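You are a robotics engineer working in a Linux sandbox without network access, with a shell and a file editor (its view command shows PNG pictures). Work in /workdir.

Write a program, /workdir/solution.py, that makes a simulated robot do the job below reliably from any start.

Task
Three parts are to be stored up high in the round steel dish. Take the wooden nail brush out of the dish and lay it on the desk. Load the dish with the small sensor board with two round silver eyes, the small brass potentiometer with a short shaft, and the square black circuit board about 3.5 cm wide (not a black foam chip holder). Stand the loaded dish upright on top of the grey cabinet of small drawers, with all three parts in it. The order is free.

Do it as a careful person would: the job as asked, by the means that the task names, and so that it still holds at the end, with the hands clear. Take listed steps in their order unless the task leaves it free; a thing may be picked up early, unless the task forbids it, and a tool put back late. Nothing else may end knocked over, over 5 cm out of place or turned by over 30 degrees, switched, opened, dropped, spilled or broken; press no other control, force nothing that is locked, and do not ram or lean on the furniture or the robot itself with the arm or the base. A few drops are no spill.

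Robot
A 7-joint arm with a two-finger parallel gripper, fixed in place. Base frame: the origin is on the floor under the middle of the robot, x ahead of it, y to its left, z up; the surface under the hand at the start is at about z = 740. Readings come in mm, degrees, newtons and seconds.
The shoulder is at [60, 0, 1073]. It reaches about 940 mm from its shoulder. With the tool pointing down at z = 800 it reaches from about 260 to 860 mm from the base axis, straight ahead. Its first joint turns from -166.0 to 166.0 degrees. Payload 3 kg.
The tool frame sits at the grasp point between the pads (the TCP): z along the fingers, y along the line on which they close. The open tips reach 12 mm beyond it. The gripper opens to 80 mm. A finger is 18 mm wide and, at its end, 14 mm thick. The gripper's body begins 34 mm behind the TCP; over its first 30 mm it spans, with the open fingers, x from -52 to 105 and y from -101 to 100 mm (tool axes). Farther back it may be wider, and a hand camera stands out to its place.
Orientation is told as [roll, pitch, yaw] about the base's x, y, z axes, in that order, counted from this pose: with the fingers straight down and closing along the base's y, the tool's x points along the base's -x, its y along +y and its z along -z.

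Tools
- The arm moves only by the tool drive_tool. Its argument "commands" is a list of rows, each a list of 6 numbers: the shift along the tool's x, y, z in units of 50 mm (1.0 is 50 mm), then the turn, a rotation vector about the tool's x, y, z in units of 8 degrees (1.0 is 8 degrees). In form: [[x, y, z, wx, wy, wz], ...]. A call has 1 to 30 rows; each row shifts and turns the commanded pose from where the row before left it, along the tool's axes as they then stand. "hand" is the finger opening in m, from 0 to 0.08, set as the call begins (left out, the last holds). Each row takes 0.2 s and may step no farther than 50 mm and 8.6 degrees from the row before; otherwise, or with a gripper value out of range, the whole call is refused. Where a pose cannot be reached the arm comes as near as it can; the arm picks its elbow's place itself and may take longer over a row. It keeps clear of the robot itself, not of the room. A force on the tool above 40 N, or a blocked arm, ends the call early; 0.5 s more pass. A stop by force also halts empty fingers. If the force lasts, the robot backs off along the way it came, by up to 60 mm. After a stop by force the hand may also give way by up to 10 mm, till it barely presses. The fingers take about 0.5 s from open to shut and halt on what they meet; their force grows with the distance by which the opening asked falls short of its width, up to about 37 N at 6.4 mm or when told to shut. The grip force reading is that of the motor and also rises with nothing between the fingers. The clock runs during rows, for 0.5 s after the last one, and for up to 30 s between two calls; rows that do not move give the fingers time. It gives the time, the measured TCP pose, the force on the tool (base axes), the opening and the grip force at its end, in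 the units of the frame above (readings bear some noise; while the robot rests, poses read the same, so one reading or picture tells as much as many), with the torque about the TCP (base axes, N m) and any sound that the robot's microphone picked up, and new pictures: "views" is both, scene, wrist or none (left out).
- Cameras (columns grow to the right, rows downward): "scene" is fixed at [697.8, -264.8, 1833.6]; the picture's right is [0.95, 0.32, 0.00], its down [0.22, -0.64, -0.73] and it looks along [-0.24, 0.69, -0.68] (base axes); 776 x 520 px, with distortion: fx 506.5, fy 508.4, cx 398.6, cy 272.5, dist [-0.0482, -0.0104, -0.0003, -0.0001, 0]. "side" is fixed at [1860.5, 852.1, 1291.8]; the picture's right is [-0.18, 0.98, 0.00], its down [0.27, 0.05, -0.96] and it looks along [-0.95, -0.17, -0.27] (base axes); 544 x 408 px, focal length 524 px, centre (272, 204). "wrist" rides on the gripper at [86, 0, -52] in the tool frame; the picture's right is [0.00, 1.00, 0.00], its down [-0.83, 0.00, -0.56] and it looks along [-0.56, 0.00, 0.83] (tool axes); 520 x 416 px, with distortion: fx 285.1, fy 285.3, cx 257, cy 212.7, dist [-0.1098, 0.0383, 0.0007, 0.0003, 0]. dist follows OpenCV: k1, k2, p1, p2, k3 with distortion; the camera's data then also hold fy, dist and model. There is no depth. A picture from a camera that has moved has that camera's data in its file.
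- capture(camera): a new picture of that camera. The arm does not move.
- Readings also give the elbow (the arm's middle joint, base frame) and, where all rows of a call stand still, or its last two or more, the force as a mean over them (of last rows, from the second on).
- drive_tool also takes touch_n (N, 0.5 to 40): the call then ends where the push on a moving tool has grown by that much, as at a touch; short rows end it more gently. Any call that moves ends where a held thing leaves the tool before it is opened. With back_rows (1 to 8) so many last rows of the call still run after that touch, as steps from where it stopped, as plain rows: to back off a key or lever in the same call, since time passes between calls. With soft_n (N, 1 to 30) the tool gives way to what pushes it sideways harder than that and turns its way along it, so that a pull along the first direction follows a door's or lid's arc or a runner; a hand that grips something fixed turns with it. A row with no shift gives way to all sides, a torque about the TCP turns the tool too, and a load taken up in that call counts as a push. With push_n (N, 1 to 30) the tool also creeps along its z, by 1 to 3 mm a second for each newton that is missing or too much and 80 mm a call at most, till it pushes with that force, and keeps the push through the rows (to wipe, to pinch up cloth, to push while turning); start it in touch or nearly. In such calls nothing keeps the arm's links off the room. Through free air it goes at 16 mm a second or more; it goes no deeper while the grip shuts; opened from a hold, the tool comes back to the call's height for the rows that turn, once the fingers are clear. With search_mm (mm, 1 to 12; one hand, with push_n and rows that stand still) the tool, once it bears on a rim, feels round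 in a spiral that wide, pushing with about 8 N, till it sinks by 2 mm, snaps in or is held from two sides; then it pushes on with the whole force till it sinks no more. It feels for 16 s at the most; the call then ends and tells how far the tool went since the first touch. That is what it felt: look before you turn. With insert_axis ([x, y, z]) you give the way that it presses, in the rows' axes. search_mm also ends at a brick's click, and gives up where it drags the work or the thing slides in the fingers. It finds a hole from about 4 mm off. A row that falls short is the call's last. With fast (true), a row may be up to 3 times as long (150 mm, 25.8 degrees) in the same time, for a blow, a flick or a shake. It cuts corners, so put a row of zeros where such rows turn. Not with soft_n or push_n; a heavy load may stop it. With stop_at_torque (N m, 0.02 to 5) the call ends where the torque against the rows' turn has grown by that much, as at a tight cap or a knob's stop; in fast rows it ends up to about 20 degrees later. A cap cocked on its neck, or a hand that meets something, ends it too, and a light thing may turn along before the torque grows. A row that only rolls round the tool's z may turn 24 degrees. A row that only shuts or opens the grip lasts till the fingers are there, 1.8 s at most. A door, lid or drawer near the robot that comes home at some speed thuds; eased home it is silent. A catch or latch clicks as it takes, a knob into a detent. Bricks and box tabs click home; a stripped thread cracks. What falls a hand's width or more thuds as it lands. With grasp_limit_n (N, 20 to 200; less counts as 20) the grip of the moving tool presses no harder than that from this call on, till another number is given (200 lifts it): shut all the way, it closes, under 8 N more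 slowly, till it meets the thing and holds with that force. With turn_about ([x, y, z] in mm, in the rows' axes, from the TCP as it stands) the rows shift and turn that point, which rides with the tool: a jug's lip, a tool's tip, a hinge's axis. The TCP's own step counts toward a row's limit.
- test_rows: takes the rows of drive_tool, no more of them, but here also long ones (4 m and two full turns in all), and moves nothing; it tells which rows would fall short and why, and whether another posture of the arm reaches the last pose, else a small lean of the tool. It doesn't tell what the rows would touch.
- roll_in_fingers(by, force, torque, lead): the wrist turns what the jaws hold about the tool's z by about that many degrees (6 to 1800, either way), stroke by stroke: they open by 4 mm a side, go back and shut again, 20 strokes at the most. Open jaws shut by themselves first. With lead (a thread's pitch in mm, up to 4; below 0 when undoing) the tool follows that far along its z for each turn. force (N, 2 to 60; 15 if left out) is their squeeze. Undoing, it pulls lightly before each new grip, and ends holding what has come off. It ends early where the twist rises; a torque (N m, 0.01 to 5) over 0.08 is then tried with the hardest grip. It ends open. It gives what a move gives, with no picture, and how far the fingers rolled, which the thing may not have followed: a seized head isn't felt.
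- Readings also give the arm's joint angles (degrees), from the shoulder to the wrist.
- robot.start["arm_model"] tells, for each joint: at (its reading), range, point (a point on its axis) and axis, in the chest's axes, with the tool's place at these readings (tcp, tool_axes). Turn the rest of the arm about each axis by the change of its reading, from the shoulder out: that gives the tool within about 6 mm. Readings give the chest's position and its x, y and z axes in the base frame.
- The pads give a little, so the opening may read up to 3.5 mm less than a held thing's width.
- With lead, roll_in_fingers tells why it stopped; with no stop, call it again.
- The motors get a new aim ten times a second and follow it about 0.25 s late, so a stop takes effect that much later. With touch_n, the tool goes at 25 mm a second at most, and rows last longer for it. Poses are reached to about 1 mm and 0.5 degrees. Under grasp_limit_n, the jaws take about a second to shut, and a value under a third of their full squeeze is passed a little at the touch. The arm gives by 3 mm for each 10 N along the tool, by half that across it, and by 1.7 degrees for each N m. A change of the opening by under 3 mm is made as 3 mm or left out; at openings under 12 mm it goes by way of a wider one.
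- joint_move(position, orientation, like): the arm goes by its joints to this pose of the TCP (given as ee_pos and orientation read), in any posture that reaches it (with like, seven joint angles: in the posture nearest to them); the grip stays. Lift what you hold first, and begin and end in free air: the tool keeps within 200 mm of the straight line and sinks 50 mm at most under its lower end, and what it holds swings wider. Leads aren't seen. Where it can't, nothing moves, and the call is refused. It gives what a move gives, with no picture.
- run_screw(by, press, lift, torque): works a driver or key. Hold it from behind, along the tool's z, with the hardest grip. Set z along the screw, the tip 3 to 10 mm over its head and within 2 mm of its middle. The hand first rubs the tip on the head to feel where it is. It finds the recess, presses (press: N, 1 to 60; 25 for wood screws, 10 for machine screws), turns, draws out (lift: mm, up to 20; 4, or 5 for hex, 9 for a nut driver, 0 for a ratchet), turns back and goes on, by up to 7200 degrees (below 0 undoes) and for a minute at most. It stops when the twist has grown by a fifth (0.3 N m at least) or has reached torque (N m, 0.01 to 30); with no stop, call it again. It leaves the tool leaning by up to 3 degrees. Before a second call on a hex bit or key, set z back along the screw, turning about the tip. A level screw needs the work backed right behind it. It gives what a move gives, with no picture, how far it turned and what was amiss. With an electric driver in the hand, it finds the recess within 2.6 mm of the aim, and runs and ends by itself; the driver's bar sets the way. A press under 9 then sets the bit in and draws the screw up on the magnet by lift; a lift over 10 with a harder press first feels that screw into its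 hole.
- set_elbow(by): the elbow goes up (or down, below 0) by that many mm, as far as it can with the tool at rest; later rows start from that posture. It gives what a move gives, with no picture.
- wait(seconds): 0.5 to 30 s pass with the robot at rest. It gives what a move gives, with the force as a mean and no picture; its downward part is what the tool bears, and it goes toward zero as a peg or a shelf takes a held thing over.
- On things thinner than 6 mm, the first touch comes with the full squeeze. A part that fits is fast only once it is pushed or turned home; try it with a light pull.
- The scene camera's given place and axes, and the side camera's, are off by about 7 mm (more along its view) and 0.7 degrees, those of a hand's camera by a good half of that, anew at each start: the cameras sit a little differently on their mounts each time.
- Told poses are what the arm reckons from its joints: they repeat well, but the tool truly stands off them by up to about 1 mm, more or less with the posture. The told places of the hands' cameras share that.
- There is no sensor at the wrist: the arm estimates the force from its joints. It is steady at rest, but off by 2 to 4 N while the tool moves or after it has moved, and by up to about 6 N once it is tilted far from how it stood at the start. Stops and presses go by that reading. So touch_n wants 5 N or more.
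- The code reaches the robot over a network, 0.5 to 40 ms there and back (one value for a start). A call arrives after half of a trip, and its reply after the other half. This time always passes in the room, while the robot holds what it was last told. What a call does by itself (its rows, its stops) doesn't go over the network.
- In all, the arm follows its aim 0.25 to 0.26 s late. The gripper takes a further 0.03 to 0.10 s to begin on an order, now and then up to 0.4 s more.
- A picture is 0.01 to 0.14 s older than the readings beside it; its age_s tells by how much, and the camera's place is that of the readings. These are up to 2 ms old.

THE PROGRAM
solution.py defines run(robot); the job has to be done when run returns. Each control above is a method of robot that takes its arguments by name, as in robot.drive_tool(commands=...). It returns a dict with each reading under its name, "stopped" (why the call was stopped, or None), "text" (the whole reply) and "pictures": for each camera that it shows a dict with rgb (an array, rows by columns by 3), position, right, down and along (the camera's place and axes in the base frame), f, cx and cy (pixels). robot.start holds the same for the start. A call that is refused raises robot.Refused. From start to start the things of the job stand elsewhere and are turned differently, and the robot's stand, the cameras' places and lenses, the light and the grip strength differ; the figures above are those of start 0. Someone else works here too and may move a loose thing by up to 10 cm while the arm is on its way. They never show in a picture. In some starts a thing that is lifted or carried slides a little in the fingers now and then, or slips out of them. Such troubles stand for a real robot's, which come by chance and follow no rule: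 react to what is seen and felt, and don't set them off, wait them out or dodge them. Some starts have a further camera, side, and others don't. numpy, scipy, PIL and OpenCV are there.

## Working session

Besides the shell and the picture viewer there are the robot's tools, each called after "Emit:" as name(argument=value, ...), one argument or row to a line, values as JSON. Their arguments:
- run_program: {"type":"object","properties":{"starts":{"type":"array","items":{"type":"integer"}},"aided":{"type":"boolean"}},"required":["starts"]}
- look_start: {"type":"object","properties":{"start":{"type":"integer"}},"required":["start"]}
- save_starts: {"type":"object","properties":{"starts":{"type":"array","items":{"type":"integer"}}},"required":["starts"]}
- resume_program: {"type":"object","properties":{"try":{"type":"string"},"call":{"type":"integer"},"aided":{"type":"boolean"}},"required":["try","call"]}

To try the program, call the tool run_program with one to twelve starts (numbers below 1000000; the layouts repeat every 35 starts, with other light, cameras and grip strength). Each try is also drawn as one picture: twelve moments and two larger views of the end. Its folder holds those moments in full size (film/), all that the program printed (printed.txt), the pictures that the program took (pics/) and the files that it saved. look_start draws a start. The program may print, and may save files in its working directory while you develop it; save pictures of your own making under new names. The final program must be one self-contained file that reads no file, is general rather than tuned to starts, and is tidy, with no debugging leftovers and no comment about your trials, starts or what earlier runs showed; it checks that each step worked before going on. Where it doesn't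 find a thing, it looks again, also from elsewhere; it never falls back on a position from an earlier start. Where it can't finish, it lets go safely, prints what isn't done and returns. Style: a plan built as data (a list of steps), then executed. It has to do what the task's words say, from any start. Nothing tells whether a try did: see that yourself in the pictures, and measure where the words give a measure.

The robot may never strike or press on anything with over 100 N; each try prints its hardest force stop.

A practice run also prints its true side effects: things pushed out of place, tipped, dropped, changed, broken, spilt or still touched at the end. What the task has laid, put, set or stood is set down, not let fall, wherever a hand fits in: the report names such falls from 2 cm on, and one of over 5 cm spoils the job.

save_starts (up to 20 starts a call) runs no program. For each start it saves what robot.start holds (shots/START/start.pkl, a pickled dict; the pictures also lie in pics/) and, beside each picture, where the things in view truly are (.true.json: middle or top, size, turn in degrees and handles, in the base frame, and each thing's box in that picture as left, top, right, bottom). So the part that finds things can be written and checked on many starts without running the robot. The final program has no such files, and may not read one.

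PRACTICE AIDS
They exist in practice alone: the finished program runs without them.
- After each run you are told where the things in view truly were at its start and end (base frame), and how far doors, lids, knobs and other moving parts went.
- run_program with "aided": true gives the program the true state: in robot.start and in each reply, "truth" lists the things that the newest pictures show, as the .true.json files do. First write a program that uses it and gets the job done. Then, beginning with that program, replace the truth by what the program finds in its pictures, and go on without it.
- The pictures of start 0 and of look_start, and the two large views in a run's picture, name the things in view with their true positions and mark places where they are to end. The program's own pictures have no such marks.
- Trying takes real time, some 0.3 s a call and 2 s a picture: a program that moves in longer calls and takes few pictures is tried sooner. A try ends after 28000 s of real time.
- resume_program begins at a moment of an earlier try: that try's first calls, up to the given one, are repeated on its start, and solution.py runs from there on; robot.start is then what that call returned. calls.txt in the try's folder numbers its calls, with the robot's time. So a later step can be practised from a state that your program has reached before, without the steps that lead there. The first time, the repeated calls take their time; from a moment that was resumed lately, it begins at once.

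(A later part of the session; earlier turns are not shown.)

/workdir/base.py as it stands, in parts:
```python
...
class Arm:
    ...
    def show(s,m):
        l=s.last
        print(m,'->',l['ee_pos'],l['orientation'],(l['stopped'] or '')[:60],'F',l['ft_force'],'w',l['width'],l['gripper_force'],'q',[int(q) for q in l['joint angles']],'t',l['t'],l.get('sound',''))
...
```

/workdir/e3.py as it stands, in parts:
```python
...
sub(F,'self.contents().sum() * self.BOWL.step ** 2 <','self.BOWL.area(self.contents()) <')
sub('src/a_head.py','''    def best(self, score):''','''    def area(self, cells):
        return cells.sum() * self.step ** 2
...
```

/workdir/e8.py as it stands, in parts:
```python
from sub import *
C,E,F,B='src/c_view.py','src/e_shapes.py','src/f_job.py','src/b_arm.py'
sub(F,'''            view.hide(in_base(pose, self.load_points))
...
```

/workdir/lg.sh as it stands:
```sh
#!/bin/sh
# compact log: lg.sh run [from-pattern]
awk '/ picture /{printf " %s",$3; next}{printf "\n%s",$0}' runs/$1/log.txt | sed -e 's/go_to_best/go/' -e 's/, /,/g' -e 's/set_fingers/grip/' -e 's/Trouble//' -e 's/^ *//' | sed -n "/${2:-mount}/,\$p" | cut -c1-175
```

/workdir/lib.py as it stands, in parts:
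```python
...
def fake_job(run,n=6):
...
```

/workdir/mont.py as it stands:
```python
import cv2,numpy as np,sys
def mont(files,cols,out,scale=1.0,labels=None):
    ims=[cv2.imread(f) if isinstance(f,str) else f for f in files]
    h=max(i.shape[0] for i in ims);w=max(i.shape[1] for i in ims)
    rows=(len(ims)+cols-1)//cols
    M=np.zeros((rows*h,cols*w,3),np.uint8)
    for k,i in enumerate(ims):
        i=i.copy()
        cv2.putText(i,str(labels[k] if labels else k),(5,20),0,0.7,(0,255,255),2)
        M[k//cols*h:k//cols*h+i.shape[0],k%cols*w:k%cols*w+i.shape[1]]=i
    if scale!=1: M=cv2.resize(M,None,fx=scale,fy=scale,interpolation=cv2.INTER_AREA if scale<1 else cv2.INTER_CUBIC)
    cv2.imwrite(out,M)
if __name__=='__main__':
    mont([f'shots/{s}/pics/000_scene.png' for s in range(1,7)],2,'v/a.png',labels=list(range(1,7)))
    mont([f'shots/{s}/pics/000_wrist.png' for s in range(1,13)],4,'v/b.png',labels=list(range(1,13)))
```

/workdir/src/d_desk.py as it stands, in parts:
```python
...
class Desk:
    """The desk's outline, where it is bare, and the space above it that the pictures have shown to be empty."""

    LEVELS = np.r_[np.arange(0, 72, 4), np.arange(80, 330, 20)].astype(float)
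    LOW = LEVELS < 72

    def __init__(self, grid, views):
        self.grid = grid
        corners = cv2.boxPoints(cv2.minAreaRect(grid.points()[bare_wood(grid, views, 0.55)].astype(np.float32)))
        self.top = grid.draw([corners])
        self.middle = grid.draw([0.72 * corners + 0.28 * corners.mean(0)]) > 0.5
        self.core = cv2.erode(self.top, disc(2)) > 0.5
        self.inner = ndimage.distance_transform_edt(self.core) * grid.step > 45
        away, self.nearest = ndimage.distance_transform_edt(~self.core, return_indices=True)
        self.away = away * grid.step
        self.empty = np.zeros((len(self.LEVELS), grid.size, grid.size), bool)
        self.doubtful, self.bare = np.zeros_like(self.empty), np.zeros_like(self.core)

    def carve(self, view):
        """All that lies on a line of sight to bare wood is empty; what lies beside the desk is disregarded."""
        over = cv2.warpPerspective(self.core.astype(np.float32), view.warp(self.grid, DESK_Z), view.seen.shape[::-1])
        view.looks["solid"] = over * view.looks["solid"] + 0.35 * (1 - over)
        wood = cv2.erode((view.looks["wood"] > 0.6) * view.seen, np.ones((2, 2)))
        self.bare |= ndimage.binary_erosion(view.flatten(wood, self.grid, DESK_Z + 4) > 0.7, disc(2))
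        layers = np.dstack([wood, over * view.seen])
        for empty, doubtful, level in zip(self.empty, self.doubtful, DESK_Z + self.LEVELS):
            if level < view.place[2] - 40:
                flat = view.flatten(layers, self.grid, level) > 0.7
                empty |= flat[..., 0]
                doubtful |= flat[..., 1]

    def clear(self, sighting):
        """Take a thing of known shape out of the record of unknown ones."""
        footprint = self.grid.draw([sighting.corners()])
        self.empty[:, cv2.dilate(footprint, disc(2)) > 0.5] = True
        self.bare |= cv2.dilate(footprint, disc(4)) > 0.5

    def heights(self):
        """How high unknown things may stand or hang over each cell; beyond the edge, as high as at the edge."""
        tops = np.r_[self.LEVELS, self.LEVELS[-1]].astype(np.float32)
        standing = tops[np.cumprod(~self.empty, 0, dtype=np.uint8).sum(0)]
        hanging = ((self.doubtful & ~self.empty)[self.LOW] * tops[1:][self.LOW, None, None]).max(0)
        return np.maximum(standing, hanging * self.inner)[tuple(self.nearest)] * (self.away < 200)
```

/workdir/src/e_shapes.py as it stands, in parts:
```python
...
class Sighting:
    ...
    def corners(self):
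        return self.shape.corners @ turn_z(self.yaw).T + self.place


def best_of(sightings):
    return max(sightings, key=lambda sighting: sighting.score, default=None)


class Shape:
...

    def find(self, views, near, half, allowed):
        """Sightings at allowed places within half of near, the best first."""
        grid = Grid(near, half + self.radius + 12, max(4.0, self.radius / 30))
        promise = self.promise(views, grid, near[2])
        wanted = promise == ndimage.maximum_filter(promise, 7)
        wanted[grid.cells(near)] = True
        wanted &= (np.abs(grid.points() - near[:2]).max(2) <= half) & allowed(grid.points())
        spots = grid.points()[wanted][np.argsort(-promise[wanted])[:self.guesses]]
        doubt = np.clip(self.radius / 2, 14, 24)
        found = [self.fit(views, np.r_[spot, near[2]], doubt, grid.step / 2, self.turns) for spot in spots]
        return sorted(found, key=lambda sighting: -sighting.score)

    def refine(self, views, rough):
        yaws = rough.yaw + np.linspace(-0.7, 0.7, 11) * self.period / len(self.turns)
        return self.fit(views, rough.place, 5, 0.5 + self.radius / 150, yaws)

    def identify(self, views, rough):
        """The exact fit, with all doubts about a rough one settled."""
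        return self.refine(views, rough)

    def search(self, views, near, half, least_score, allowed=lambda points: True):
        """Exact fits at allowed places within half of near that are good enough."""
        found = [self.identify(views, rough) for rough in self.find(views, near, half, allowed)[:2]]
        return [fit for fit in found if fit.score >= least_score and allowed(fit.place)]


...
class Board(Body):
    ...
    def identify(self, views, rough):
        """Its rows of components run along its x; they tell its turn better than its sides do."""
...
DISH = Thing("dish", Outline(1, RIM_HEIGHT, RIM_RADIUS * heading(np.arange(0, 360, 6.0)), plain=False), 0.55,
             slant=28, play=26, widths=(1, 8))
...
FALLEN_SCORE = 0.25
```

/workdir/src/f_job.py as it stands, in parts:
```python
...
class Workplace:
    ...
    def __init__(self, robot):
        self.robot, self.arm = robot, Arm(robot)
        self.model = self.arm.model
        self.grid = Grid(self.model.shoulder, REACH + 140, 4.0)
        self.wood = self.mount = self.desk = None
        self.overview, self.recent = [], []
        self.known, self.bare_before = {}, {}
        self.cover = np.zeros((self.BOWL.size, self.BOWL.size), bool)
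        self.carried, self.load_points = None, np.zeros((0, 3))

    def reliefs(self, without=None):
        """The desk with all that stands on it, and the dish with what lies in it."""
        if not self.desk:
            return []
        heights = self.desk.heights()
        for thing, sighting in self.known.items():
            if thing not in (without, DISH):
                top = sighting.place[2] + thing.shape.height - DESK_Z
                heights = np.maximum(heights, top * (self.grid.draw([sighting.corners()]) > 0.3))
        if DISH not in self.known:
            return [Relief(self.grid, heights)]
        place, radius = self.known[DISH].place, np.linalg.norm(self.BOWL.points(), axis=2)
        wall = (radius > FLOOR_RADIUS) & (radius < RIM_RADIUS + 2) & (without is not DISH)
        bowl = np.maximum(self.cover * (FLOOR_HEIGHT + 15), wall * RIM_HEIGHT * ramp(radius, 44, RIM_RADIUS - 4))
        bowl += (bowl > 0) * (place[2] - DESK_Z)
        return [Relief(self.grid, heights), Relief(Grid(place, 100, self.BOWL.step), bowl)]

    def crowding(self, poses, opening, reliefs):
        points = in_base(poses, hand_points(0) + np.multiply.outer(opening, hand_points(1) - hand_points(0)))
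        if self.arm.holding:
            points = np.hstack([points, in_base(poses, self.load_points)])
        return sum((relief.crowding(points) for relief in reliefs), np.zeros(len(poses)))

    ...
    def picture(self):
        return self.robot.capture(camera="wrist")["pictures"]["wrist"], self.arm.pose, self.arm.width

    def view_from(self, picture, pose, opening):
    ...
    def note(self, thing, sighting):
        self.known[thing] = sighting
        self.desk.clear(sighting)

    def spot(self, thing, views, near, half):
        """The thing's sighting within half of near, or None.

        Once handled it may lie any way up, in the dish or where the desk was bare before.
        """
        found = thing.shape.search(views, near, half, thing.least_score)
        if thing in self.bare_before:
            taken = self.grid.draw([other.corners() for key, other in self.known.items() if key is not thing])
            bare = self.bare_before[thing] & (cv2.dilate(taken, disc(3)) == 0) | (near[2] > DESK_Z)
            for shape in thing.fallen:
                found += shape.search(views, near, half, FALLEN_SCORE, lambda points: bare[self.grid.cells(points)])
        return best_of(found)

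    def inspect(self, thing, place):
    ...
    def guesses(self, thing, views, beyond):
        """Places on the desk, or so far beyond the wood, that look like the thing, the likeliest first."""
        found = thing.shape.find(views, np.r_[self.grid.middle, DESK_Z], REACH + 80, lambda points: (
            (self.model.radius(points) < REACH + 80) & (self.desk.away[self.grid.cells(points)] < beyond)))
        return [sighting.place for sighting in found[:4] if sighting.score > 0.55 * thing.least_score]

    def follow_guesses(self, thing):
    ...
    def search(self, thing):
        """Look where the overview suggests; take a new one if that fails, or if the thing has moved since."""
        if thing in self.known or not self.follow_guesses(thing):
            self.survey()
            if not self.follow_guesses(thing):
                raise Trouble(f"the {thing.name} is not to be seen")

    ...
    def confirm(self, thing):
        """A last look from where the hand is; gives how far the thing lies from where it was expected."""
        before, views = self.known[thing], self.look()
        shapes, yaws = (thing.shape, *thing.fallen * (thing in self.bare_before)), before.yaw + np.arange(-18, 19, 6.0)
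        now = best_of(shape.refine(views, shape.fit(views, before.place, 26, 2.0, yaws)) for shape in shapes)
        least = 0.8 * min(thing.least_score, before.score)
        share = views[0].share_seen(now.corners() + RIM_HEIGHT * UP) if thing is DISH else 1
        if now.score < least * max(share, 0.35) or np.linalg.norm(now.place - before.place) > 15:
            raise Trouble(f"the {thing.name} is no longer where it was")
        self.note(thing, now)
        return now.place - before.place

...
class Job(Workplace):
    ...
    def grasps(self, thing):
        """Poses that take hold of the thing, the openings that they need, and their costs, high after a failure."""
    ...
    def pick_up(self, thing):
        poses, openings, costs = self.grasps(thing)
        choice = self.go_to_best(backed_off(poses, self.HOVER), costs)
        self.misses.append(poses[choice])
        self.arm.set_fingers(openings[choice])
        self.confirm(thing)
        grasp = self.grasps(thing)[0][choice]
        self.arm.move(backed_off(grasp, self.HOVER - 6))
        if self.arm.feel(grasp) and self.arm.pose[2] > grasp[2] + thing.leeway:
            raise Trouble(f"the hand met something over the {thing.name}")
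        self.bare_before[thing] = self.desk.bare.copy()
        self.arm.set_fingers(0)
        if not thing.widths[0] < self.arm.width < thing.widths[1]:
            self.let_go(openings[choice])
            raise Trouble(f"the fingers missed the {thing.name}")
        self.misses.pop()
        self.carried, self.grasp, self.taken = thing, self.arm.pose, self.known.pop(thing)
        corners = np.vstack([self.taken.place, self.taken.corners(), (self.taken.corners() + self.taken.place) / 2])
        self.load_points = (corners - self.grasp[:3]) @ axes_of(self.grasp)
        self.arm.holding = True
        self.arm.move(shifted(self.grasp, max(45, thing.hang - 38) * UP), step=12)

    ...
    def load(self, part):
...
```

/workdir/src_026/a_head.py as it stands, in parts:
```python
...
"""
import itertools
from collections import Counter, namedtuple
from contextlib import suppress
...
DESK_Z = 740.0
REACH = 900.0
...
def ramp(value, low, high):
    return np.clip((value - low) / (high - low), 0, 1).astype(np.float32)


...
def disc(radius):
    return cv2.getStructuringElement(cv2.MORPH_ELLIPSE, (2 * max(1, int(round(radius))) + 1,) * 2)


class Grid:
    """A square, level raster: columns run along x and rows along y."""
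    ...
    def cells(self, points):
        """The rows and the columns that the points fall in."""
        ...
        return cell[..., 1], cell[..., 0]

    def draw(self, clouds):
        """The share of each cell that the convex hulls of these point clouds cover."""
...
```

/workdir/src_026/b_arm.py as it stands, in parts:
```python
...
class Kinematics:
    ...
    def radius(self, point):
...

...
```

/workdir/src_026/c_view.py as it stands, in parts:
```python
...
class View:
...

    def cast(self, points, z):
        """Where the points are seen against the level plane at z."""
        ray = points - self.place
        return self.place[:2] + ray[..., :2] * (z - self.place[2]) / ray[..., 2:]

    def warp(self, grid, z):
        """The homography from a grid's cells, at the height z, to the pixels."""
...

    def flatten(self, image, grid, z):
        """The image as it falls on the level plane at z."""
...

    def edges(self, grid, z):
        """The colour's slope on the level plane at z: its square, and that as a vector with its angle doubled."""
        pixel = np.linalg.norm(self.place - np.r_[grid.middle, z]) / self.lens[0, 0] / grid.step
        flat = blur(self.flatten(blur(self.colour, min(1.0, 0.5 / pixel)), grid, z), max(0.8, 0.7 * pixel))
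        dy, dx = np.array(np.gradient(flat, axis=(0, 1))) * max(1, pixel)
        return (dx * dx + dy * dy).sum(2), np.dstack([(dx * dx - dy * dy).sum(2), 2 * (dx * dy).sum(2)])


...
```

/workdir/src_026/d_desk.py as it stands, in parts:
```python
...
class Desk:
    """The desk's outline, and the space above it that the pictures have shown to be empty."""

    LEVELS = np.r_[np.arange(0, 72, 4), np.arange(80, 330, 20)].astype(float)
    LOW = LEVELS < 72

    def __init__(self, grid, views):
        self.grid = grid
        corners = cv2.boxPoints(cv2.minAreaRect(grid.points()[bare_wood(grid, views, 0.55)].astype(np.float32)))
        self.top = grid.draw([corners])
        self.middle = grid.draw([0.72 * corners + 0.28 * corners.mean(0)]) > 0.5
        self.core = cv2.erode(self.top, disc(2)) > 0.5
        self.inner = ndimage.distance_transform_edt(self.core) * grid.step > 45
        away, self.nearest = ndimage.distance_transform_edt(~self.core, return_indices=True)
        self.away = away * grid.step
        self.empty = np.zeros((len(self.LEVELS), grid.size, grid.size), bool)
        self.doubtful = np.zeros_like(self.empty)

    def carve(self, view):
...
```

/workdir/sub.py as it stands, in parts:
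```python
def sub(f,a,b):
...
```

```bash
cd /workdir && ./lg.sh 023_start27 "black board" | head -60
```

```text
263.9 guesses black board [[466,484],[738,676],[698,676],[-34,620]]
269.4 go [490,542,872,0,24,68] cost 0.4 q [51,57,4,57,-9,90,-12] #26
269.4 spot black board ([465,484,740],154,0.87)
269.4 route_to via [[490,542,872],[462,472,872]]
278.4 go [463,473,806,0,-5,79] cost 6.7 q [39,35,10,114,-6,28,-27]
279.5 grip 56 -> 55.7 #27
279.5 confirm black board [0.0,0.7,0.0] ([465,485,740],154,0.88)
286.6 feel True at [463.2,477.4,753.0] aim [463.4,478.1,747.7] F [0.3,-0.5,0.6] w 55.7
287.9 grip 0 -> 28.4
292.4 STOP drive_tool {'hand': 0.08} |  | heard: thud
292.4 grip 80 -> 79.8
294.4 grip 0 -> 0.0
294.4 SABOTAGE drop black board [463,478,828,14,8,79]
299.6 go [220,454,978,0,24,71] cost 0.3 q [51,10,21,119,-3,76,2] #28
299.6 spot dish ([198,391,740],0,0.8)
299.6 contents 1512 new 0
304.6 go [502,531,873,0,24,50] cost 0.4 q [45,58,10,56,-8,91,3] #29
304.6 spot black board ([463,473,740],153,0.88)
310.0 go [462,468,805,0,0,78] cost 5.4 q [36,36,13,112,-14,34,-19]
311.6 grip 56 -> 55.7 #30
311.6 confirm black board [1.3,0.7,0.0] ([465,474,740],151,0.88)
319.1 feel True at [463.1,467.6,752.1] aim [463.1,467.9,747.0] F [1.4,0.2,0.9] w 55.7
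320.4 grip 0 -> 31.0
329.2 go [191,408,830,0,0,96] cost -2.7 q [44,11,26,150,-13,20,-14] #31
329.2 confirm dish [6.0,-2.0,0.0] ([204,389,740],-17,0.58)
336.9 feel True at [196.5,407.3,766.5] aim [196.7,406.8,754.0] F [1.6,-1.1,1.7] w 31.0
338.9 grip 41 -> 40.9
343.6 go [207,457,979,0,24,88] cost 0.3 q [46,10,29,120,-10,76,-8] #32
343.6 spot dish ([197,390,740],0,0.79)
343.6 contents 3208 new 1772
343.6 guesses potentiometer [[358,426],[736,528],[736,572],[534,324]]
349.2 go [357,490,867,0,24,91] cost 0.2 q [44,33,21,103,-24,70,-14] #33
349.2 spot potentiometer ([359,427,740],132,0.75)
355.2 go [358,428,812,0,0,132] cost 0.1 q [34,24,19,132,-18,26,-64]
356.3 grip 37 -> 37.1 #34
356.3 confirm potentiometer [0.6,1.2,0.0] ([359,429,740],132,0.73)
364.3 feel False at [358.8,429.0,754.2] aim [359.2,428.6,754.0] F [2.2,-1.6,-0.6] w 37.1
365.6 grip 0 -> 21.2
370.5 grip 80 -> 80.0
372.0 grip 0 -> 0.0
372.0 SABOTAGE drop potentiometer [359,429,829,16,23,132]
376.1 go [158,445,978,0,24,125] cost 0.3 q [58,2,25,130,-17,69,-32] #35
376.1 spot dish ([199,392,740],0,0.8)
376.1 contents 2852 new 0
380.2 go [323,474,868,0,24,127] cost 0.2 q [51,24,16,118,-33,57,-37] #36
380.2 spot potentiometer ([348,313,740],-2,0.65)
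384.9 go [316,368,867,0,24,120] cost 0.3 q [46,11,15,137,-31,49,-35] #37
384.9 spot potentiometer ([348,312,740],2,0.76)
392.5 go [354,313,812,0,5,2] cost 0.7 q [44,13,3,148,7,23,38]
393.8 grip 37 -> 37.1 #38
393.8 confirm potentiometer [-2.0,0.6,0.0] ([346,312,740],20,0.71)
402.1 feel False at [346.4,311.8,754.7] aim [346.7,312.5,754.7] F [2.4,0.4,0.5] w 37.1
403.4 grip 0 -> 22.6
409.6 go [231,391,834,0,5,0] cost 3.5 q [56,9,10,150,8,23,59] #39
409.6 confirm dish [-1.0,-3.0,0.0] ([198,389,740],-17,0.63)
417.3 feel True at [230.0,388.5,767.9] aim [230.2,388.5,756.6] F [1.7,0.1,0.7] w 22.6
419.3 grip 33 -> 32.5
423.0 go [265,388,978,0,24,-1] cost 0.2 q [46,-4,9,137,23,63,43] #40
423.0 spot dish ([195,389,740],0,0.78)
423.0 contents 4632 new 1296
```

```bash
cd /workdir && cat > t25.py <<'E'
from lib import *
G,j,d=fake_job('023_start27')
B=G['BOARD']
for (p,h) in d['pics'][6:27]:
    if not h: j.desk.carve(j.view_from(*p))
v=j.view_from(*d['pics'][26][0])
s=j.spot(B,[v],np.array([465,484,740.]),60); j.note(B,s); print(s.place,s.yaw)
j.known[G['CABINET']]=G['Sighting'](G['CABINET'].shape,np.array([3000,3000,740.]),0,1)
poses,op,costs=j.grasps(B)
cr=j.crowding(poses,op,j.reliefs(without=B))
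turn=np.round(poses[:,5]-s.yaw)
for t in np.unique(turn):
    m=np.where(turn==t)[0]; i=m[np.argmin(costs[m])]
    print(t,poses[i].round(),round(op[i]),round(costs[i],1),round(cr[i],1))
E
python3 t25.py
```

```text
[464.3443651 484.        740.       ] 154.32
0.0 [470. 481. 747.   0.   0. 154.] 50 8.8 8.1
15.0 [464. 484. 747.   0.   0. 169.] 57 13.5 12.0
30.0 [470. 484. 747.   0.   0. 184.] 61 20.0 13.0
45.0 [464. 484. 747.   0.   0. 199.] 63 33.0 15.9
60.0 [459. 481. 747.   0.   0. 214.] 61 23.7 13.7
75.0 [460. 479. 747.   0.   0. 229.] 56 15.1 9.5
90.0 [464. 484. 747.   0.   0. 244.] 48 12.7 7.9
105.0 [466. 493. 749.   0. -20. 259.] 56 inf 7.8
120.0 [464. 493. 749.   0. -20. 274.] 61 inf 6.2
135.0 [465. 483. 748.   0.  10. 289.] 63 22.6 4.4
150.0 [465. 483. 748.   0.   5. 304.] 61 14.0 5.6
165.0 [469. 480. 748.   0.   5. 319.] 57 10.7 7.1
180.0 [470. 481. 747.   0.   0. 334.] 50 10.1 9.3
195.0 [464. 484. 747.   0.   0. 349.] 57 13.6 12.1
210.0 [470. 484. 747.   0.   0. 364.] 61 20.0 13.0
225.0 [464. 484. 747.   0.   0. 379.] 63 33.0 15.9
240.0 [459. 481. 747.   0.   0. 394.] 61 23.3 13.3
255.0 [460. 479. 747.   0.   0. 409.] 56 13.6 8.3
270.0 [462. 479. 747.   0.   0. 424.] 48 9.7 6.0
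285.0 [463. 477. 748.   0.  -5. 439.] 56 6.7 0.1
300.0 [464. 483. 748.   0.  -5. 454.] 61 10.8 0.3
315.0 [467. 478. 748.   0.  -5. 469.] 63 16.2 0.1
330.0 [469. 477. 749.   0. -15. 484.] 61 10.9 0.1
345.0 [469. 480. 747.   0.   0. 499.] 57 8.6 6.3
```

```bash
cd /workdir && cat >> t25.py <<'E'
print()
for i in np.where(((turn==285)|(turn==270)|(turn==345)|(turn==330))&(np.abs(poses[:,4])<=10))[0]:
    print(turn[i],poses[i].round(),round(op[i]),round(costs[i],1),round(cr[i],1))
H=j.desk.heights(); r,c=j.grid.cells(np.array([465,484.]))
im=cv2.applyColorMap((ramp(H[r-40:r+41,c-40:c+41],0,150)*255).astype(np.uint8),cv2.COLORMAP_JET)
im=cv2.resize(im,None,fx=8,fy=8,interpolation=cv2.INTER_NEAREST)
g=Grid((465,484),162,0.5); top=bgr(v.flatten(v.rgb,g,745))
for k,col in ((285,(255,255,255)),(0,(0,255,0))):
    i=np.where((turn==k)&(poses[:,4]==0))[0][1]
    for p in G['in_base'](poses[i],G['hand_points'](op[i])):
        if p[2]<800:
            q=tuple(((p[:2]-g.origin)*2).astype(int).tolist()); cv2.circle(im,q,2,col,-1); cv2.circle(top,q,2,col,-1)
mont([im,top[:648,:648]],2,'v/a.png',1)
E
python3 t25.py | tail -62
```

```text
345.0 [469. 480. 747.   0.   0. 499.] 57 8.6 6.3

270.0 [461. 477. 748.   0. -10. 424.] 48 10.9 4.4
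270.0 [464. 483. 748.   0. -10. 424.] 48 11.2 5.5
270.0 [466. 488. 748.   0. -10. 424.] 48 12.9 6.5
270.0 [461. 478. 748.   0.  -5. 424.] 48 10.1 5.1
270.0 [464. 483. 748.   0.  -5. 424.] 48 10.4 6.1
270.0 [467. 489. 748.   0.  -5. 424.] 48 12.1 7.1
270.0 [462. 479. 747.   0.   0. 424.] 48 9.7 6.0
270.0 [464. 484. 747.   0.   0. 424.] 48 9.8 6.8
270.0 [467. 489. 747.   0.   0. 424.] 48 11.9 8.1
270.0 [462. 479. 748.   0.   5. 424.] 48 11.5 6.5
270.0 [465. 485. 748.   0.   5. 424.] 48 11.8 7.5
270.0 [467. 490. 748.   0.   5. 424.] 48 13.9 8.9
270.0 [462. 480. 748.   0.  10. 424.] 48 13.2 7.0
270.0 [465. 485. 748.   0.  10. 424.] 48 13.6 8.1
270.0 [468. 491. 748.   0.  10. 424.] 48 16.4 10.1
285.0 [463. 477. 748.   0. -10. 439.] 56 8.0 0.1
285.0 [464. 483. 748.   0. -10. 439.] 56 7.3 0.2
285.0 [465. 489. 748.   0. -10. 439.] 56 12.3 4.4
285.0 [463. 477. 748.   0.  -5. 439.] 56 6.7 0.1
285.0 [464. 483. 748.   0.  -5. 439.] 56 9.9 4.1
285.0 [465. 489. 748.   0.  -5. 439.] 56 11.9 5.3
285.0 [463. 478. 747.   0.   0. 439.] 56 7.8 2.5
285.0 [464. 484. 747.   0.   0. 439.] 56 9.6 5.0
285.0 [465. 490. 747.   0.   0. 439.] 56 11.5 6.2
285.0 [463. 479. 748.   0.   5. 439.] 56 10.7 4.2
285.0 [464. 485. 748.   0.   5. 439.] 56 11.6 5.8
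285.0 [466. 491. 748.   0.   5. 439.] 56 13.5 7.0
285.0 [463. 479. 748.   0.  10. 439.] 56 12.9 5.0
285.0 [465. 485. 748.   0.  10. 439.] 56 14.0 6.9
285.0 [466. 491. 748.   0.  10. 439.] 56 15.8 8.0
330.0 [469. 478. 748.   0. -10. 484.] 61 12.0 2.5
330.0 [465. 483. 748.   0. -10. 484.] 61 12.7 4.0
330.0 [462. 488. 748.   0. -10. 484.] 61 14.2 4.7
330.0 [468. 478. 748.   0.  -5. 484.] 61 11.9 3.7
330.0 [465. 483. 748.   0.  -5. 484.] 61 12.0 4.5
330.0 [461. 488. 748.   0.  -5. 484.] 61 13.9 5.6
330.0 [468. 479. 747.   0.   0. 484.] 61 11.3 4.3
330.0 [464. 484. 747.   0.   0. 484.] 61 11.4 5.2
330.0 [461. 489. 747.   0.   0. 484.] 61 13.9 6.9
330.0 [467. 480. 748.   0.   5. 484.] 61 12.9 4.6
330.0 [464. 485. 748.   0.   5. 484.] 61 14.0 6.5
330.0 [461. 490. 748.   0.   5. 484.] 61 16.1 7.8
330.0 [467. 480. 748.   0.  10. 484.] 61 14.8 5.3
330.0 [464. 485. 748.   0.  10. 484.] 61 15.8 7.0
330.0 [460. 490. 748.   0.  10. 484.] 61 18.7 9.2
345.0 [470. 479. 748.   0. -10. 499.] 57 9.8 5.0
345.0 [465. 483. 748.   0. -10. 499.] 57 9.9 5.8
345.0 [461. 487. 748.   0. -10. 499.] 57 12.2 7.4
345.0 [469. 480. 748.   0.  -5. 499.] 57 9.1 5.5
345.0 [465. 484. 748.   0.  -5. 499.] 57 9.9 7.0
345.0 [460. 487. 748.   0.  -5. 499.] 57 11.7 8.2
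345.0 [469. 480. 747.   0.   0. 499.] 57 8.6 6.3
345.0 [464. 484. 747.   0.   0. 499.] 57 9.3 7.8
345.0 [460. 488. 747.   0.   0. 499.] 57 11.5 9.2
345.0 [468. 481. 748.   0.   5. 499.] 57 11.0 7.4
345.0 [464. 484. 748.   0.   5. 499.] 57 10.7 7.9
345.0 [459. 488. 748.   0.   5. 499.] 57 13.5 9.9
345.0 [468. 481. 748.   0.  10. 499.] 57 13.0 8.2
345.0 [463. 485. 748.   0.  10. 499.] 57 13.5 9.4
345.0 [459. 489. 748.   0.  10. 499.] 57 15.8 11.0
```

View /workdir/v/a.png

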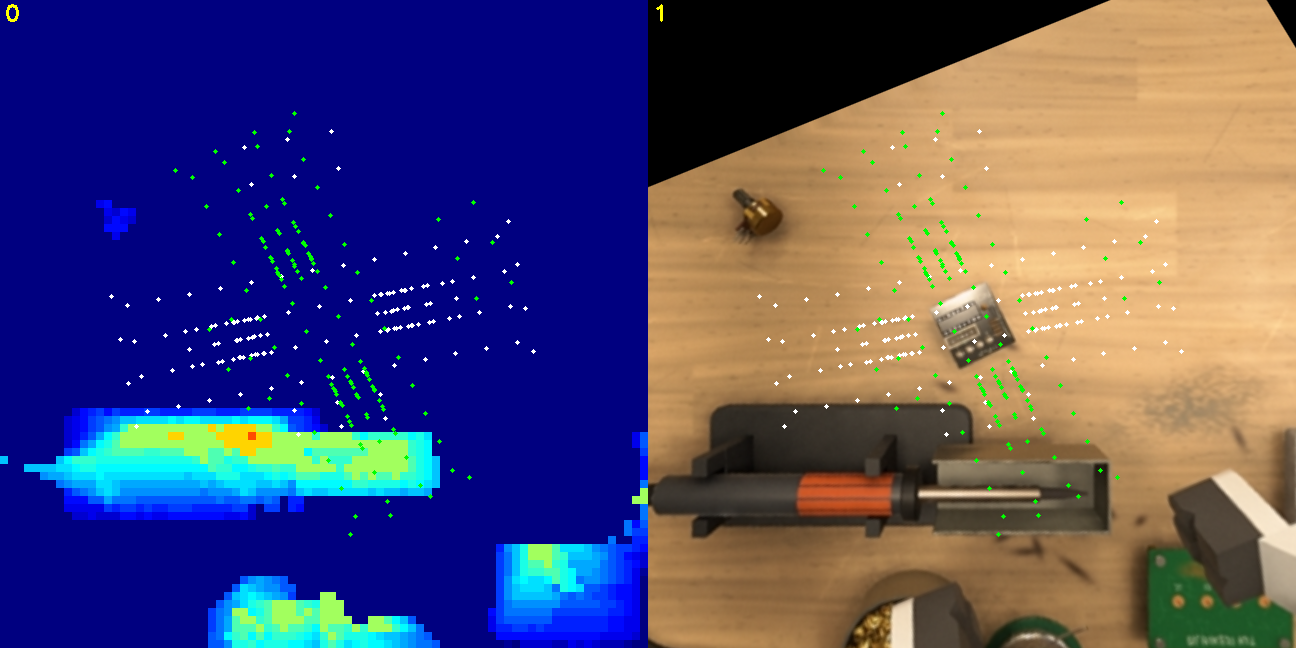

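```bash
cd /workdir && cat runs/032_start136/printed.txt; ls runs/032_start136/pics/*wrist.png | xargs -n1 basename | tr '\n' ' '; python3 - <<'E'
import json,glob
for f in sorted(glob.glob('runs/032_start136/pics/*wrist.json'))[14:36]:
    d=json.load(open(f)); print(f[-14:-11],[round(x) for x in d['position']],[round(x,2) for x in d['along']])
E
```

```text
Trying to put the black board in the dish: it slipped out of the fingers.
Trying to put the black board in the dish: the black board is not to be seen.
Trying to put the black board in the dish: the black board is not to be seen.
Trying to put the black board in the dish: the black board is not to be seen.
Trying to put the black board in the dish: the black board is not to be seen.
Trying to put the black board in the dish: the black board is not to be seen.
Trying to put the black board in the dish: the black board is not to be seen.
Trying to put the black board in the dish: the black board is not to be seen.
Not done: put the black board in the dish; put the potentiometer in the dish; see that nothing is spilt; stand the dish on the cabinet; check the dish on the cabinet.
000_wrist.png 005_wrist.png 009_wrist.png 014_wrist.png 018_wrist.png 022_wrist.png 027_wrist.png 031_wrist.png 035_wrist.png 038_wrist.png 042_wrist.png 047_wrist.png 051_wrist.png 056_wrist.png 063_wrist.png 073_wrist.png 080_wrist.png 085_wrist.png 091_wrist.png 106_wrist.png 117_wrist.png 122_wrist.png 126_wrist.png 130_wrist.png 135_wrist.png 151_wrist.png 154_wrist.png 158_wrist.png 161_wrist.png 165_wrist.png 169_wrist.png 172_wrist.png 176_wrist.png 185_wrist.png 189_wrist.png 193_wrist.png 198_wrist.png 202_wrist.png 211_wrist.png 214_wrist.png 218_wrist.png 223_wrist.png 226_wrist.png 229_wrist.png 233_wrist.png 237_wrist.png 240_wrist.png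 243_wrist.png 248_wrist.png 252_wrist.png 255_wrist.png 259_wrist.png 265_wrist.png 269_wrist.png 273_wrist.png 278_wrist.png 282_wrist.png 292_wrist.png 297_wrist.png 301_wrist.png 305_wrist.png 309_wrist.png 312_wrist.png 317_wrist.png 320_wrist.png 323_wrist.png 326_wrist.png 331_wrist.png 335_wrist.png 339_wrist.png 343_wrist.png 349_wrist.png 353_wrist.png 357_wrist.png 361_wrist.png 364_wrist.png 372_wrist.png 375_wrist.png 378_wrist.png 381_wrist.png 384_wrist.png 387_wrist.png 393_wrist.png 396_wrist.png 399_wrist.png 402_wrist.png 406_wrist.png 411_wrist.png 415_wrist.png 419_wrist.png 425_wrist.png 428_wrist.png 431_wrist.png 436_wrist.png 440_wrist.png 449_wrist.png 453_wrist.png 458_wrist.png 461_wrist.png 464_wrist.png 467_wrist.png 472_wrist.png 475_wrist.png 478_wrist.png 482_wrist.png 486_wrist.png 489_wrist.png 492_wrist.png 496_wrist.png 502_wrist.png 506_wrist.png 511_wrist.png 514_wrist.png 518_wrist.png 525_wrist.png 528_wrist.png 532_wrist.png 535_wrist.png 539_wrist.png 542_wrist.png 547_wrist.png 550_wrist.png 553_wrist.png 556_wrist.png 560_wrist.png 563_wrist.png 567_wrist.png 571_wrist.png 577_wrist.png 581_wrist.png 585_wrist.png 588_wrist.png 591_wrist.png 598_wrist.png 601_wrist.png 605_wrist.png 609_wrist.png 612_wrist.png 615_wrist.png 620_wrist.png 623_wrist.png 627_wrist.png 630_wrist.png 634_wrist.png 637_wrist.png 640_wrist.png 644_wrist.png 650_wrist.png 654_wrist.png 659_wrist.png 662_wrist.png 665_wrist.png 672_wrist.png 675_wrist.png 678_wrist.png 681_wrist.png 684_wrist.png 688_wrist.png 063 [164, 386, 888] [0.56, 0.01, -0.83]
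073 [374, 398, 883] [0.57, 0.0, -0.82]
080 [374, 399, 875] [0.56, 0.01, -0.83]
085 [632, 389, 964] [0.17, -0.06, -0.98]
091 [627, 308, 863] [-0.01, 0.57, -0.82]
106 [250, 289, 883] [0.0, 0.57, -0.82]
117 [228, 257, 1028] [0.07, 0.47, -0.88]
122 [724, 656, 956] [-0.05, -0.05, -1.0]
126 [711, 644, 1073] [-0.05, -0.05, -1.0]
130 [726, 376, 957] [-0.17, -0.03, -0.98]
135 [819, 373, 856] [-0.56, 0.05, -0.83]
151 [462, 438, 957] [-0.13, 0.12, -0.98]
154 [459, 440, 1075] [-0.14, 0.13, -0.98]
158 [343, 299, 1028] [-0.47, 0.45, -0.76]
161 [-35, 408, 1210] [0.01, 0.18, -0.98]
165 [-61, 673, 1211] [-0.18, 0.03, -0.98]
169 [167, 586, 1210] [-0.04, 0.28, -0.96]
172 [205, 376, 1208] [-0.16, 0.07, -0.98]
176 [284, 577, 1193] [0.32, 0.35, -0.88]
185 [577, 594, 1210] [-0.16, 0.08, -0.98]
189 [476, 392, 1210] [0.09, 0.15, -0.98]
193 [737, 377, 1209] [-0.13, 0.13, -0.98]
```

```bash
cd /workdir && cat > t23.py <<'E'
from lib import *
ims=[cv2.imread(f'runs/032_start136/pics/{n}_wrist.png') for n in ('135','151','185','189')]
ims=[cv2.resize(i,None,fx=1.5,fy=1.5,interpolation=cv2.INTER_CUBIC) for i in ims]
mont(ims,2,'v/a.png',1)
E
python3 t23.py
```

```text
(no output)
```

View /workdir/v/a.png

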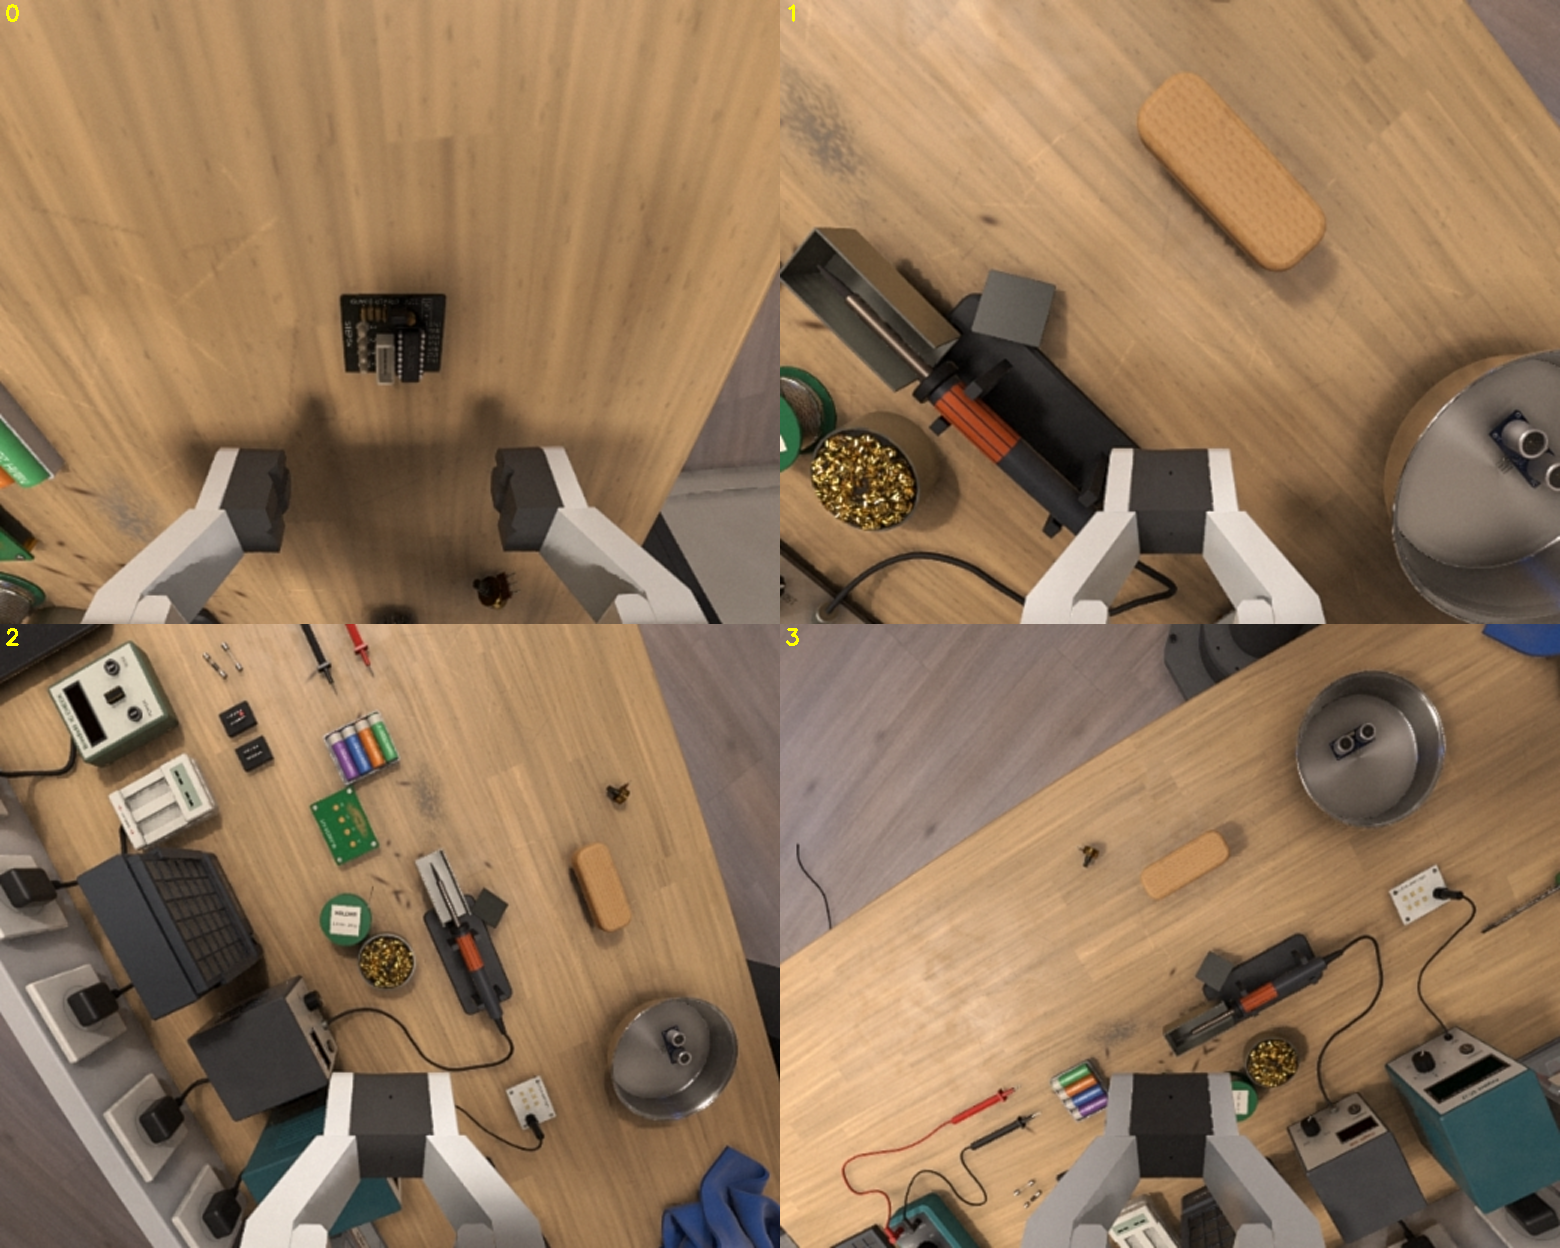

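```bash
cd /workdir && rm -rf src_032 && cp -r src src_032 && cat > t26.py <<'E'
from sub import sub
F='src/f_job.py'
sub('src/a_head.py','import itertools\n','import copy\nimport itertools\n')
sub('src/c_view.py','''    def cast(self, points, z):''','''    def dimmed(self, mask):
        """The same view, with what shows under the mask counting for little."""
        view = copy.copy(self)
        view.looks = {name: look * (1 - 0.65 * mask) for name, look in self.looks.items()}
        return view

    def cast(self, points, z):''')
sub('src/c_view.py','''    def edges(self, grid, z):''','''    def raise_up(self, cells, grid, z):
        """Cells on the level plane at z, as they show in the picture."""
        return cv2.warpPerspective(cells.astype(np.float32), self.warp(grid, z), self.seen.shape[::-1])

    def edges(self, grid, z):''')
D='src/d_desk.py'
sub(D,'''        over = cv2.warpPerspective(self.core.astype(np.float32), view.warp(self.grid, DESK_Z), view.seen.shape[::-1])
''','''        over = view.raise_up(self.core, self.grid, DESK_Z)
''')
sub(D,'''        self.bare |= ndimage.binary_erosion(view.flatten(wood, self.grid, DESK_Z + 4) > 0.7, disc(2))
''','')
sub(D,'''        self.doubtful, self.bare = np.zeros_like(self.empty), np.zeros_like(self.core)
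''','''        self.doubtful = np.zeros_like(self.empty)
''')
sub(D,'''"""The desk's outline, where it is bare, and the space above it that the pictures have shown to be empty."""''','''"""The desk's outline, and the space above it that the pictures have shown to be empty."""''')
sub(D,'''        footprint = self.grid.draw([sighting.corners()])
        self.empty[:, cv2.dilate(footprint, disc(2)) > 0.5] = True
        self.bare |= cv2.dilate(footprint, disc(4)) > 0.5
''','''        self.empty[:, cv2.dilate(self.grid.draw([sighting.corners()]), disc(2)) > 0.5] = True

    def covered(self, view, heights):
        """The pixels in which things of these heights may show."""
        levels = self.LEVELS[DESK_Z + self.LEVELS < view.place[2] - 40]
        return np.max([view.raise_up(heights > level, self.grid, DESK_Z + level) for level in levels], 0)
''')
E='src/e_shapes.py'
sub(E,'''    def find(self, views, near, half, allowed):''','''    def find(self, views, near, half, allowed=lambda points: True):''')
sub(E,'''    def search(self, views, near, half, least_score, allowed=lambda points: True):
        """Exact fits at allowed places within half of near that are good enough."""
        found = [self.identify(views, rough) for rough in self.find(views, near, half, allowed)[:2]]
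        return [fit for fit in found if fit.score >= least_score and allowed(fit.place)]
''','''    def search(self, views, near, half, least_score):
        """Exact fits within half of near that are good enough."""
        found = [self.identify(views, rough) for rough in self.find(views, near, half)[:2]]
        return [fit for fit in found if fit.score >= least_score]
''')
sub(F,'self.known, self.bare_before = {}, {}','self.known, self.clutter_before = {}, {}')
sub(F,'''    def reliefs(self, without=None):
        """The desk with all that stands on it, and the dish with what lies in it."""
        if not self.desk:
            return []
        heights = self.desk.heights()
        for thing, sighting in self.known.items():
            if thing not in (without, DISH):
                top = sighting.place[2] + thing.shape.height - DESK_Z
                heights = np.maximum(heights, top * (self.grid.draw([sighting.corners()]) > 0.3))
''','''    def with_known(self, heights, *left_out):
        """These heights over the desk, with the known things added."""
        for thing, sighting in self.known.items():
            if thing not in left_out:
                top = sighting.place[2] + thing.shape.height - DESK_Z
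                heights = np.maximum(heights, top * (self.grid.draw([sighting.corners()]) > 0.3))
        return heights

    def reliefs(self, without=None):
        """The desk with all that stands on it, and the dish with what lies in it."""
        if not self.desk:
            return []
        heights = self.with_known(self.desk.heights(), without, DISH)
''')
sub(F,'''    def spot(self, thing, views, near, half):
        """The thing's sighting within half of near, or None.

        Once handled it may lie any way up, in the dish or where the desk was bare before.
        """
        found = thing.shape.search(views, near, half, thing.least_score)
        if thing in self.bare_before:
            taken = self.grid.draw([other.corners() for key, other in self.known.items() if key is not thing])
            bare = self.bare_before[thing] & (cv2.dilate(taken, disc(3)) == 0) | (near[2] > DESK_Z)
            for shape in thing.fallen:
                found += shape.search(views, near, half, FALLEN_SCORE, lambda points: bare[self.grid.cells(points)])
        return best_of(found)
''','''    def showings(self, thing, views, ground=DESK_Z):
        """The shapes that the thing may show, each with the views to match it in and the least score.

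        Once handled it may lie any way up, and is told from the clutter on the desk by being new there.
        """
        yield thing.shape, views, thing.least_score
        if thing.fallen and thing in self.clutter_before:
            clutter = self.with_known(self.clutter_before[thing], thing) * (ground == DESK_Z)
            news = [view.dimmed(self.desk.covered(view, clutter)) for view in views]
            yield from ((shape, news, FALLEN_SCORE) for shape in thing.fallen)

    def spot(self, thing, views, near, half):
        """The thing's sighting within half of near, or None."""
        return best_of(fit for shape, shown, least in self.showings(thing, views, near[2])
                       for fit in shape.search(shown, near, half, least))
''')
sub(F,'''        found = thing.shape.find(views, np.r_[self.grid.middle, DESK_Z], REACH + 80, lambda points: (
            (self.model.radius(points) < REACH + 80) & (self.desk.away[self.grid.cells(points)] < beyond)))
        return [sighting.place for sighting in found[:4] if sighting.score > 0.55 * thing.least_score]
''','''        def allowed(points):
            return (self.model.radius(points) < REACH + 80) & (self.desk.away[self.grid.cells(points)] < beyond)

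        found = [(fit.score / least, fit.place) for shape, shown, least in self.showings(thing, views)
                 for fit in shape.find(shown, np.r_[self.grid.middle, DESK_Z], REACH + 80, allowed)]
        return [place for merit, place in sorted(found, key=lambda guess: -guess[0])[:4] if merit > 0.55]
''')
sub(F,'''        shapes, yaws = (thing.shape, *thing.fallen * (thing in self.bare_before)), before.yaw + np.arange(-18, 19, 6.0)
        now = best_of(shape.refine(views, shape.fit(views, before.place, 26, 2.0, yaws)) for shape in shapes)
''','''        yaws = before.yaw + np.arange(-18, 19, 6.0)
        now = best_of(shape.refine(shown, shape.fit(shown, before.place, 26, 2.0, yaws))
                      for shape, shown, _ in self.showings(thing, views, before.place[2]))
''')
sub(F,'self.bare_before[thing] = self.desk.bare.copy()','self.clutter_before[thing] = self.desk.heights()')
s=open(F).read().replace('bare_before','clutter_before'); open(F,'w').write(s)
E
python3 t26.py && grep -n "bare" src/*.py
```

```text
src/c_view.py:48:            bare = cv2.erode((np.abs(change) < tolerance).all(2).astype(np.float32), np.ones((7, 7)))
src/c_view.py:49:            weighted = np.dstack([self.colour * bare[..., None], bare])
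src/c_view.py:51:            local = cv2.resize(blur(coarse, 3) + 0.03 * blur(coarse, 12), bare.shape[::-1])
src/d_desk.py:41:def bare_wood(grid, views, share):
src/d_desk.py:59:        corners = cv2.boxPoints(cv2.minAreaRect(grid.points()[bare_wood(grid, views, 0.55)].astype(np.float32)))
src/d_desk.py:70:        """All that lies on a line of sight to bare wood is empty; what lies beside the desk is disregarded."""
src/e_shapes.py:115:    """The nearly square circuit board: wider than a foam chip holder, and not bare round a single chip."""
src/f_job.py:123:        spots = self.grid.points()[self.desk.core if self.desk else bare_wood(self.grid, first_sight(self.robot), 0.3)]
src/f_job.py:391:        bare = np.isinf(self.reliefs()[0].tops[0]) & self.desk.core
src/f_job.py:393:        room = np.minimum(ndimage.distance_transform_edt(bare) * self.grid.step, to_dish - RIM_RADIUS - 25)
```

```bash
cd /workdir && sed -n 1,60p runs/029_start125/log.txt | cut -c1-150 | sed -n 12,60p; ls -d runs/02[0-9]_*/data.pkl | wc -l
```

```text
  34.9 go_to_best [728, 355, 1126, 0, 24, 150] cost 2.4 q [20, 34, 19, 68, -34, 72, -106]
  34.9 picture #5
  34.9 survey mount [1.8, 4.2, -12.0]
  46.3 go_to_best [539, 273, 1396, 0, -12, 30] cost 1.0 q [16, -1, 13, 74, 1, 94, 0]
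  46.3 picture #6
  49.2 go_to_best [421, 419, 1397, 0, -12, 49] cost 1.0 q [26, 0, 23, 73, 0, 95, 0]
  49.2 picture #7
  52.2 go_to_best [261, 514, 1397, 0, -12, 68] cost 1.0 q [36, -1, 33, 74, 0, 95, 0]
  52.2 picture #8
  55.3 go_to_best [80, 551, 1397, 0, -12, 88] cost 1.0 q [45, 0, 42, 73, 0, 95, -1]
  55.3 picture #9
  55.3 guesses cabinet [[-5, 876], [103, 876], [143, 876], [-112, 876]]
  74.8 go_to_best [8, 704, 1292, 0, -24, 94] cost 1.4 q [84, 14, 12, 75, -3, 66, 2]
  74.8 picture #10
  78.5 go_to_best [-134, 666, 1309, 0, -30, 58] cost 1.9 q [103, 17, 12, 69, -29, 78, 58]
  78.5 picture #11
  78.5 spot cabinet ([-8, 878, 740], 0, 0.69)
  78.5 guesses dish [[202, 386], [-124, 398], [-124, 398], [-84, 396]]
  94.6 go_to_best [170, 347, 966, 0, 6, 52] cost 0.1 q [84, -20, -13, 156, -3, 50, 22]
  94.6 picture #12
  94.6 spot dish ([200, 389, 740], 0, 0.82)
  94.6 contents 1824 new 1824
  94.6 spot nail brush ([200, 387, 754], 2, 0.66)
  99.3 go_to_best [200, 386, 836, 0, 0, 2] cost 0.7 q [80, 7, -9, 154, 3, 19, 66]
 100.7 set_fingers 58 -> 58.1
 100.7 picture #13
 100.7 confirm nail brush [-2.8, 3.2, 0.0] ([197, 390, 754], 0, 0.45)
 108.6 feel False at [197.9, 390.1, 777.9] aim [197.3, 389.9, 778.0] F [1.1, 3.1, 1.4] w 58.1
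 109.9 set_fingers 0 -> 35.5
 111.5 STOP drive_tool {} | stopped in row 6: the held thing left the tool; the commanded pose is now the measured one | 
 111.5 move RAISED Trouble('it slipped out of the fingers') [198, 389, 830, 0, 0, 0] [80, 8, -9, 154, 3, 18, 69] stopped in row 6: the held thing left
 114.1 go_to_best [149, 390, 968, 0, 6, -2] cost 0.0 q [81, -16, -6, 152, 6, 45, 73]
 114.1 picture #14
 114.1 spot dish ([197, 390, 740], 0, 0.82)
 114.1 contents 2904 new 2904
 114.1 spot nail brush ([204, 400, 754], -5, 0.54, 'F1')
 118.9 go_to_best [204, 400, 836, 0, 0, -5] cost 0.9 q [77, 8, -6, 152, 3, 21, 73]
 120.4 set_fingers 58 -> 57.6
 120.4 picture #15
 120.4 confirm nail brush [-10.0, 1.2, 0.0] ([194, 401, 754], -5, 0.56, 'F1')
 130.4 feel False at [193.6, 402.0, 778.3] aim [194.2, 401.3, 778.0] F [1.5, 0.9, -0.9] w 57.6
 132.2 set_fingers 0 -> 33.8
 138.8 go_to_best [413, 399, 832, 0, 0, -5] cost -6.4 q [63, 22, -14, 130, 10, 29, 47]
 138.8 picture #16
 145.7 feel True at [413.2, 401.5, 767.0] aim [412.6, 400.9, 753.6] F [-1.0, 0.4, 0.6] w 33.6
 147.9 set_fingers 56 -> 55.4
 149.6 picture #17
 149.6 confirm nail brush [3.2, 1.2, 0.0] ([415, 401, 740], -5, 0.53, 'F1')
 149.6 guesses sensor board [[500, 306], [224, 554], [184, 552], [532, 470]]
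45
```

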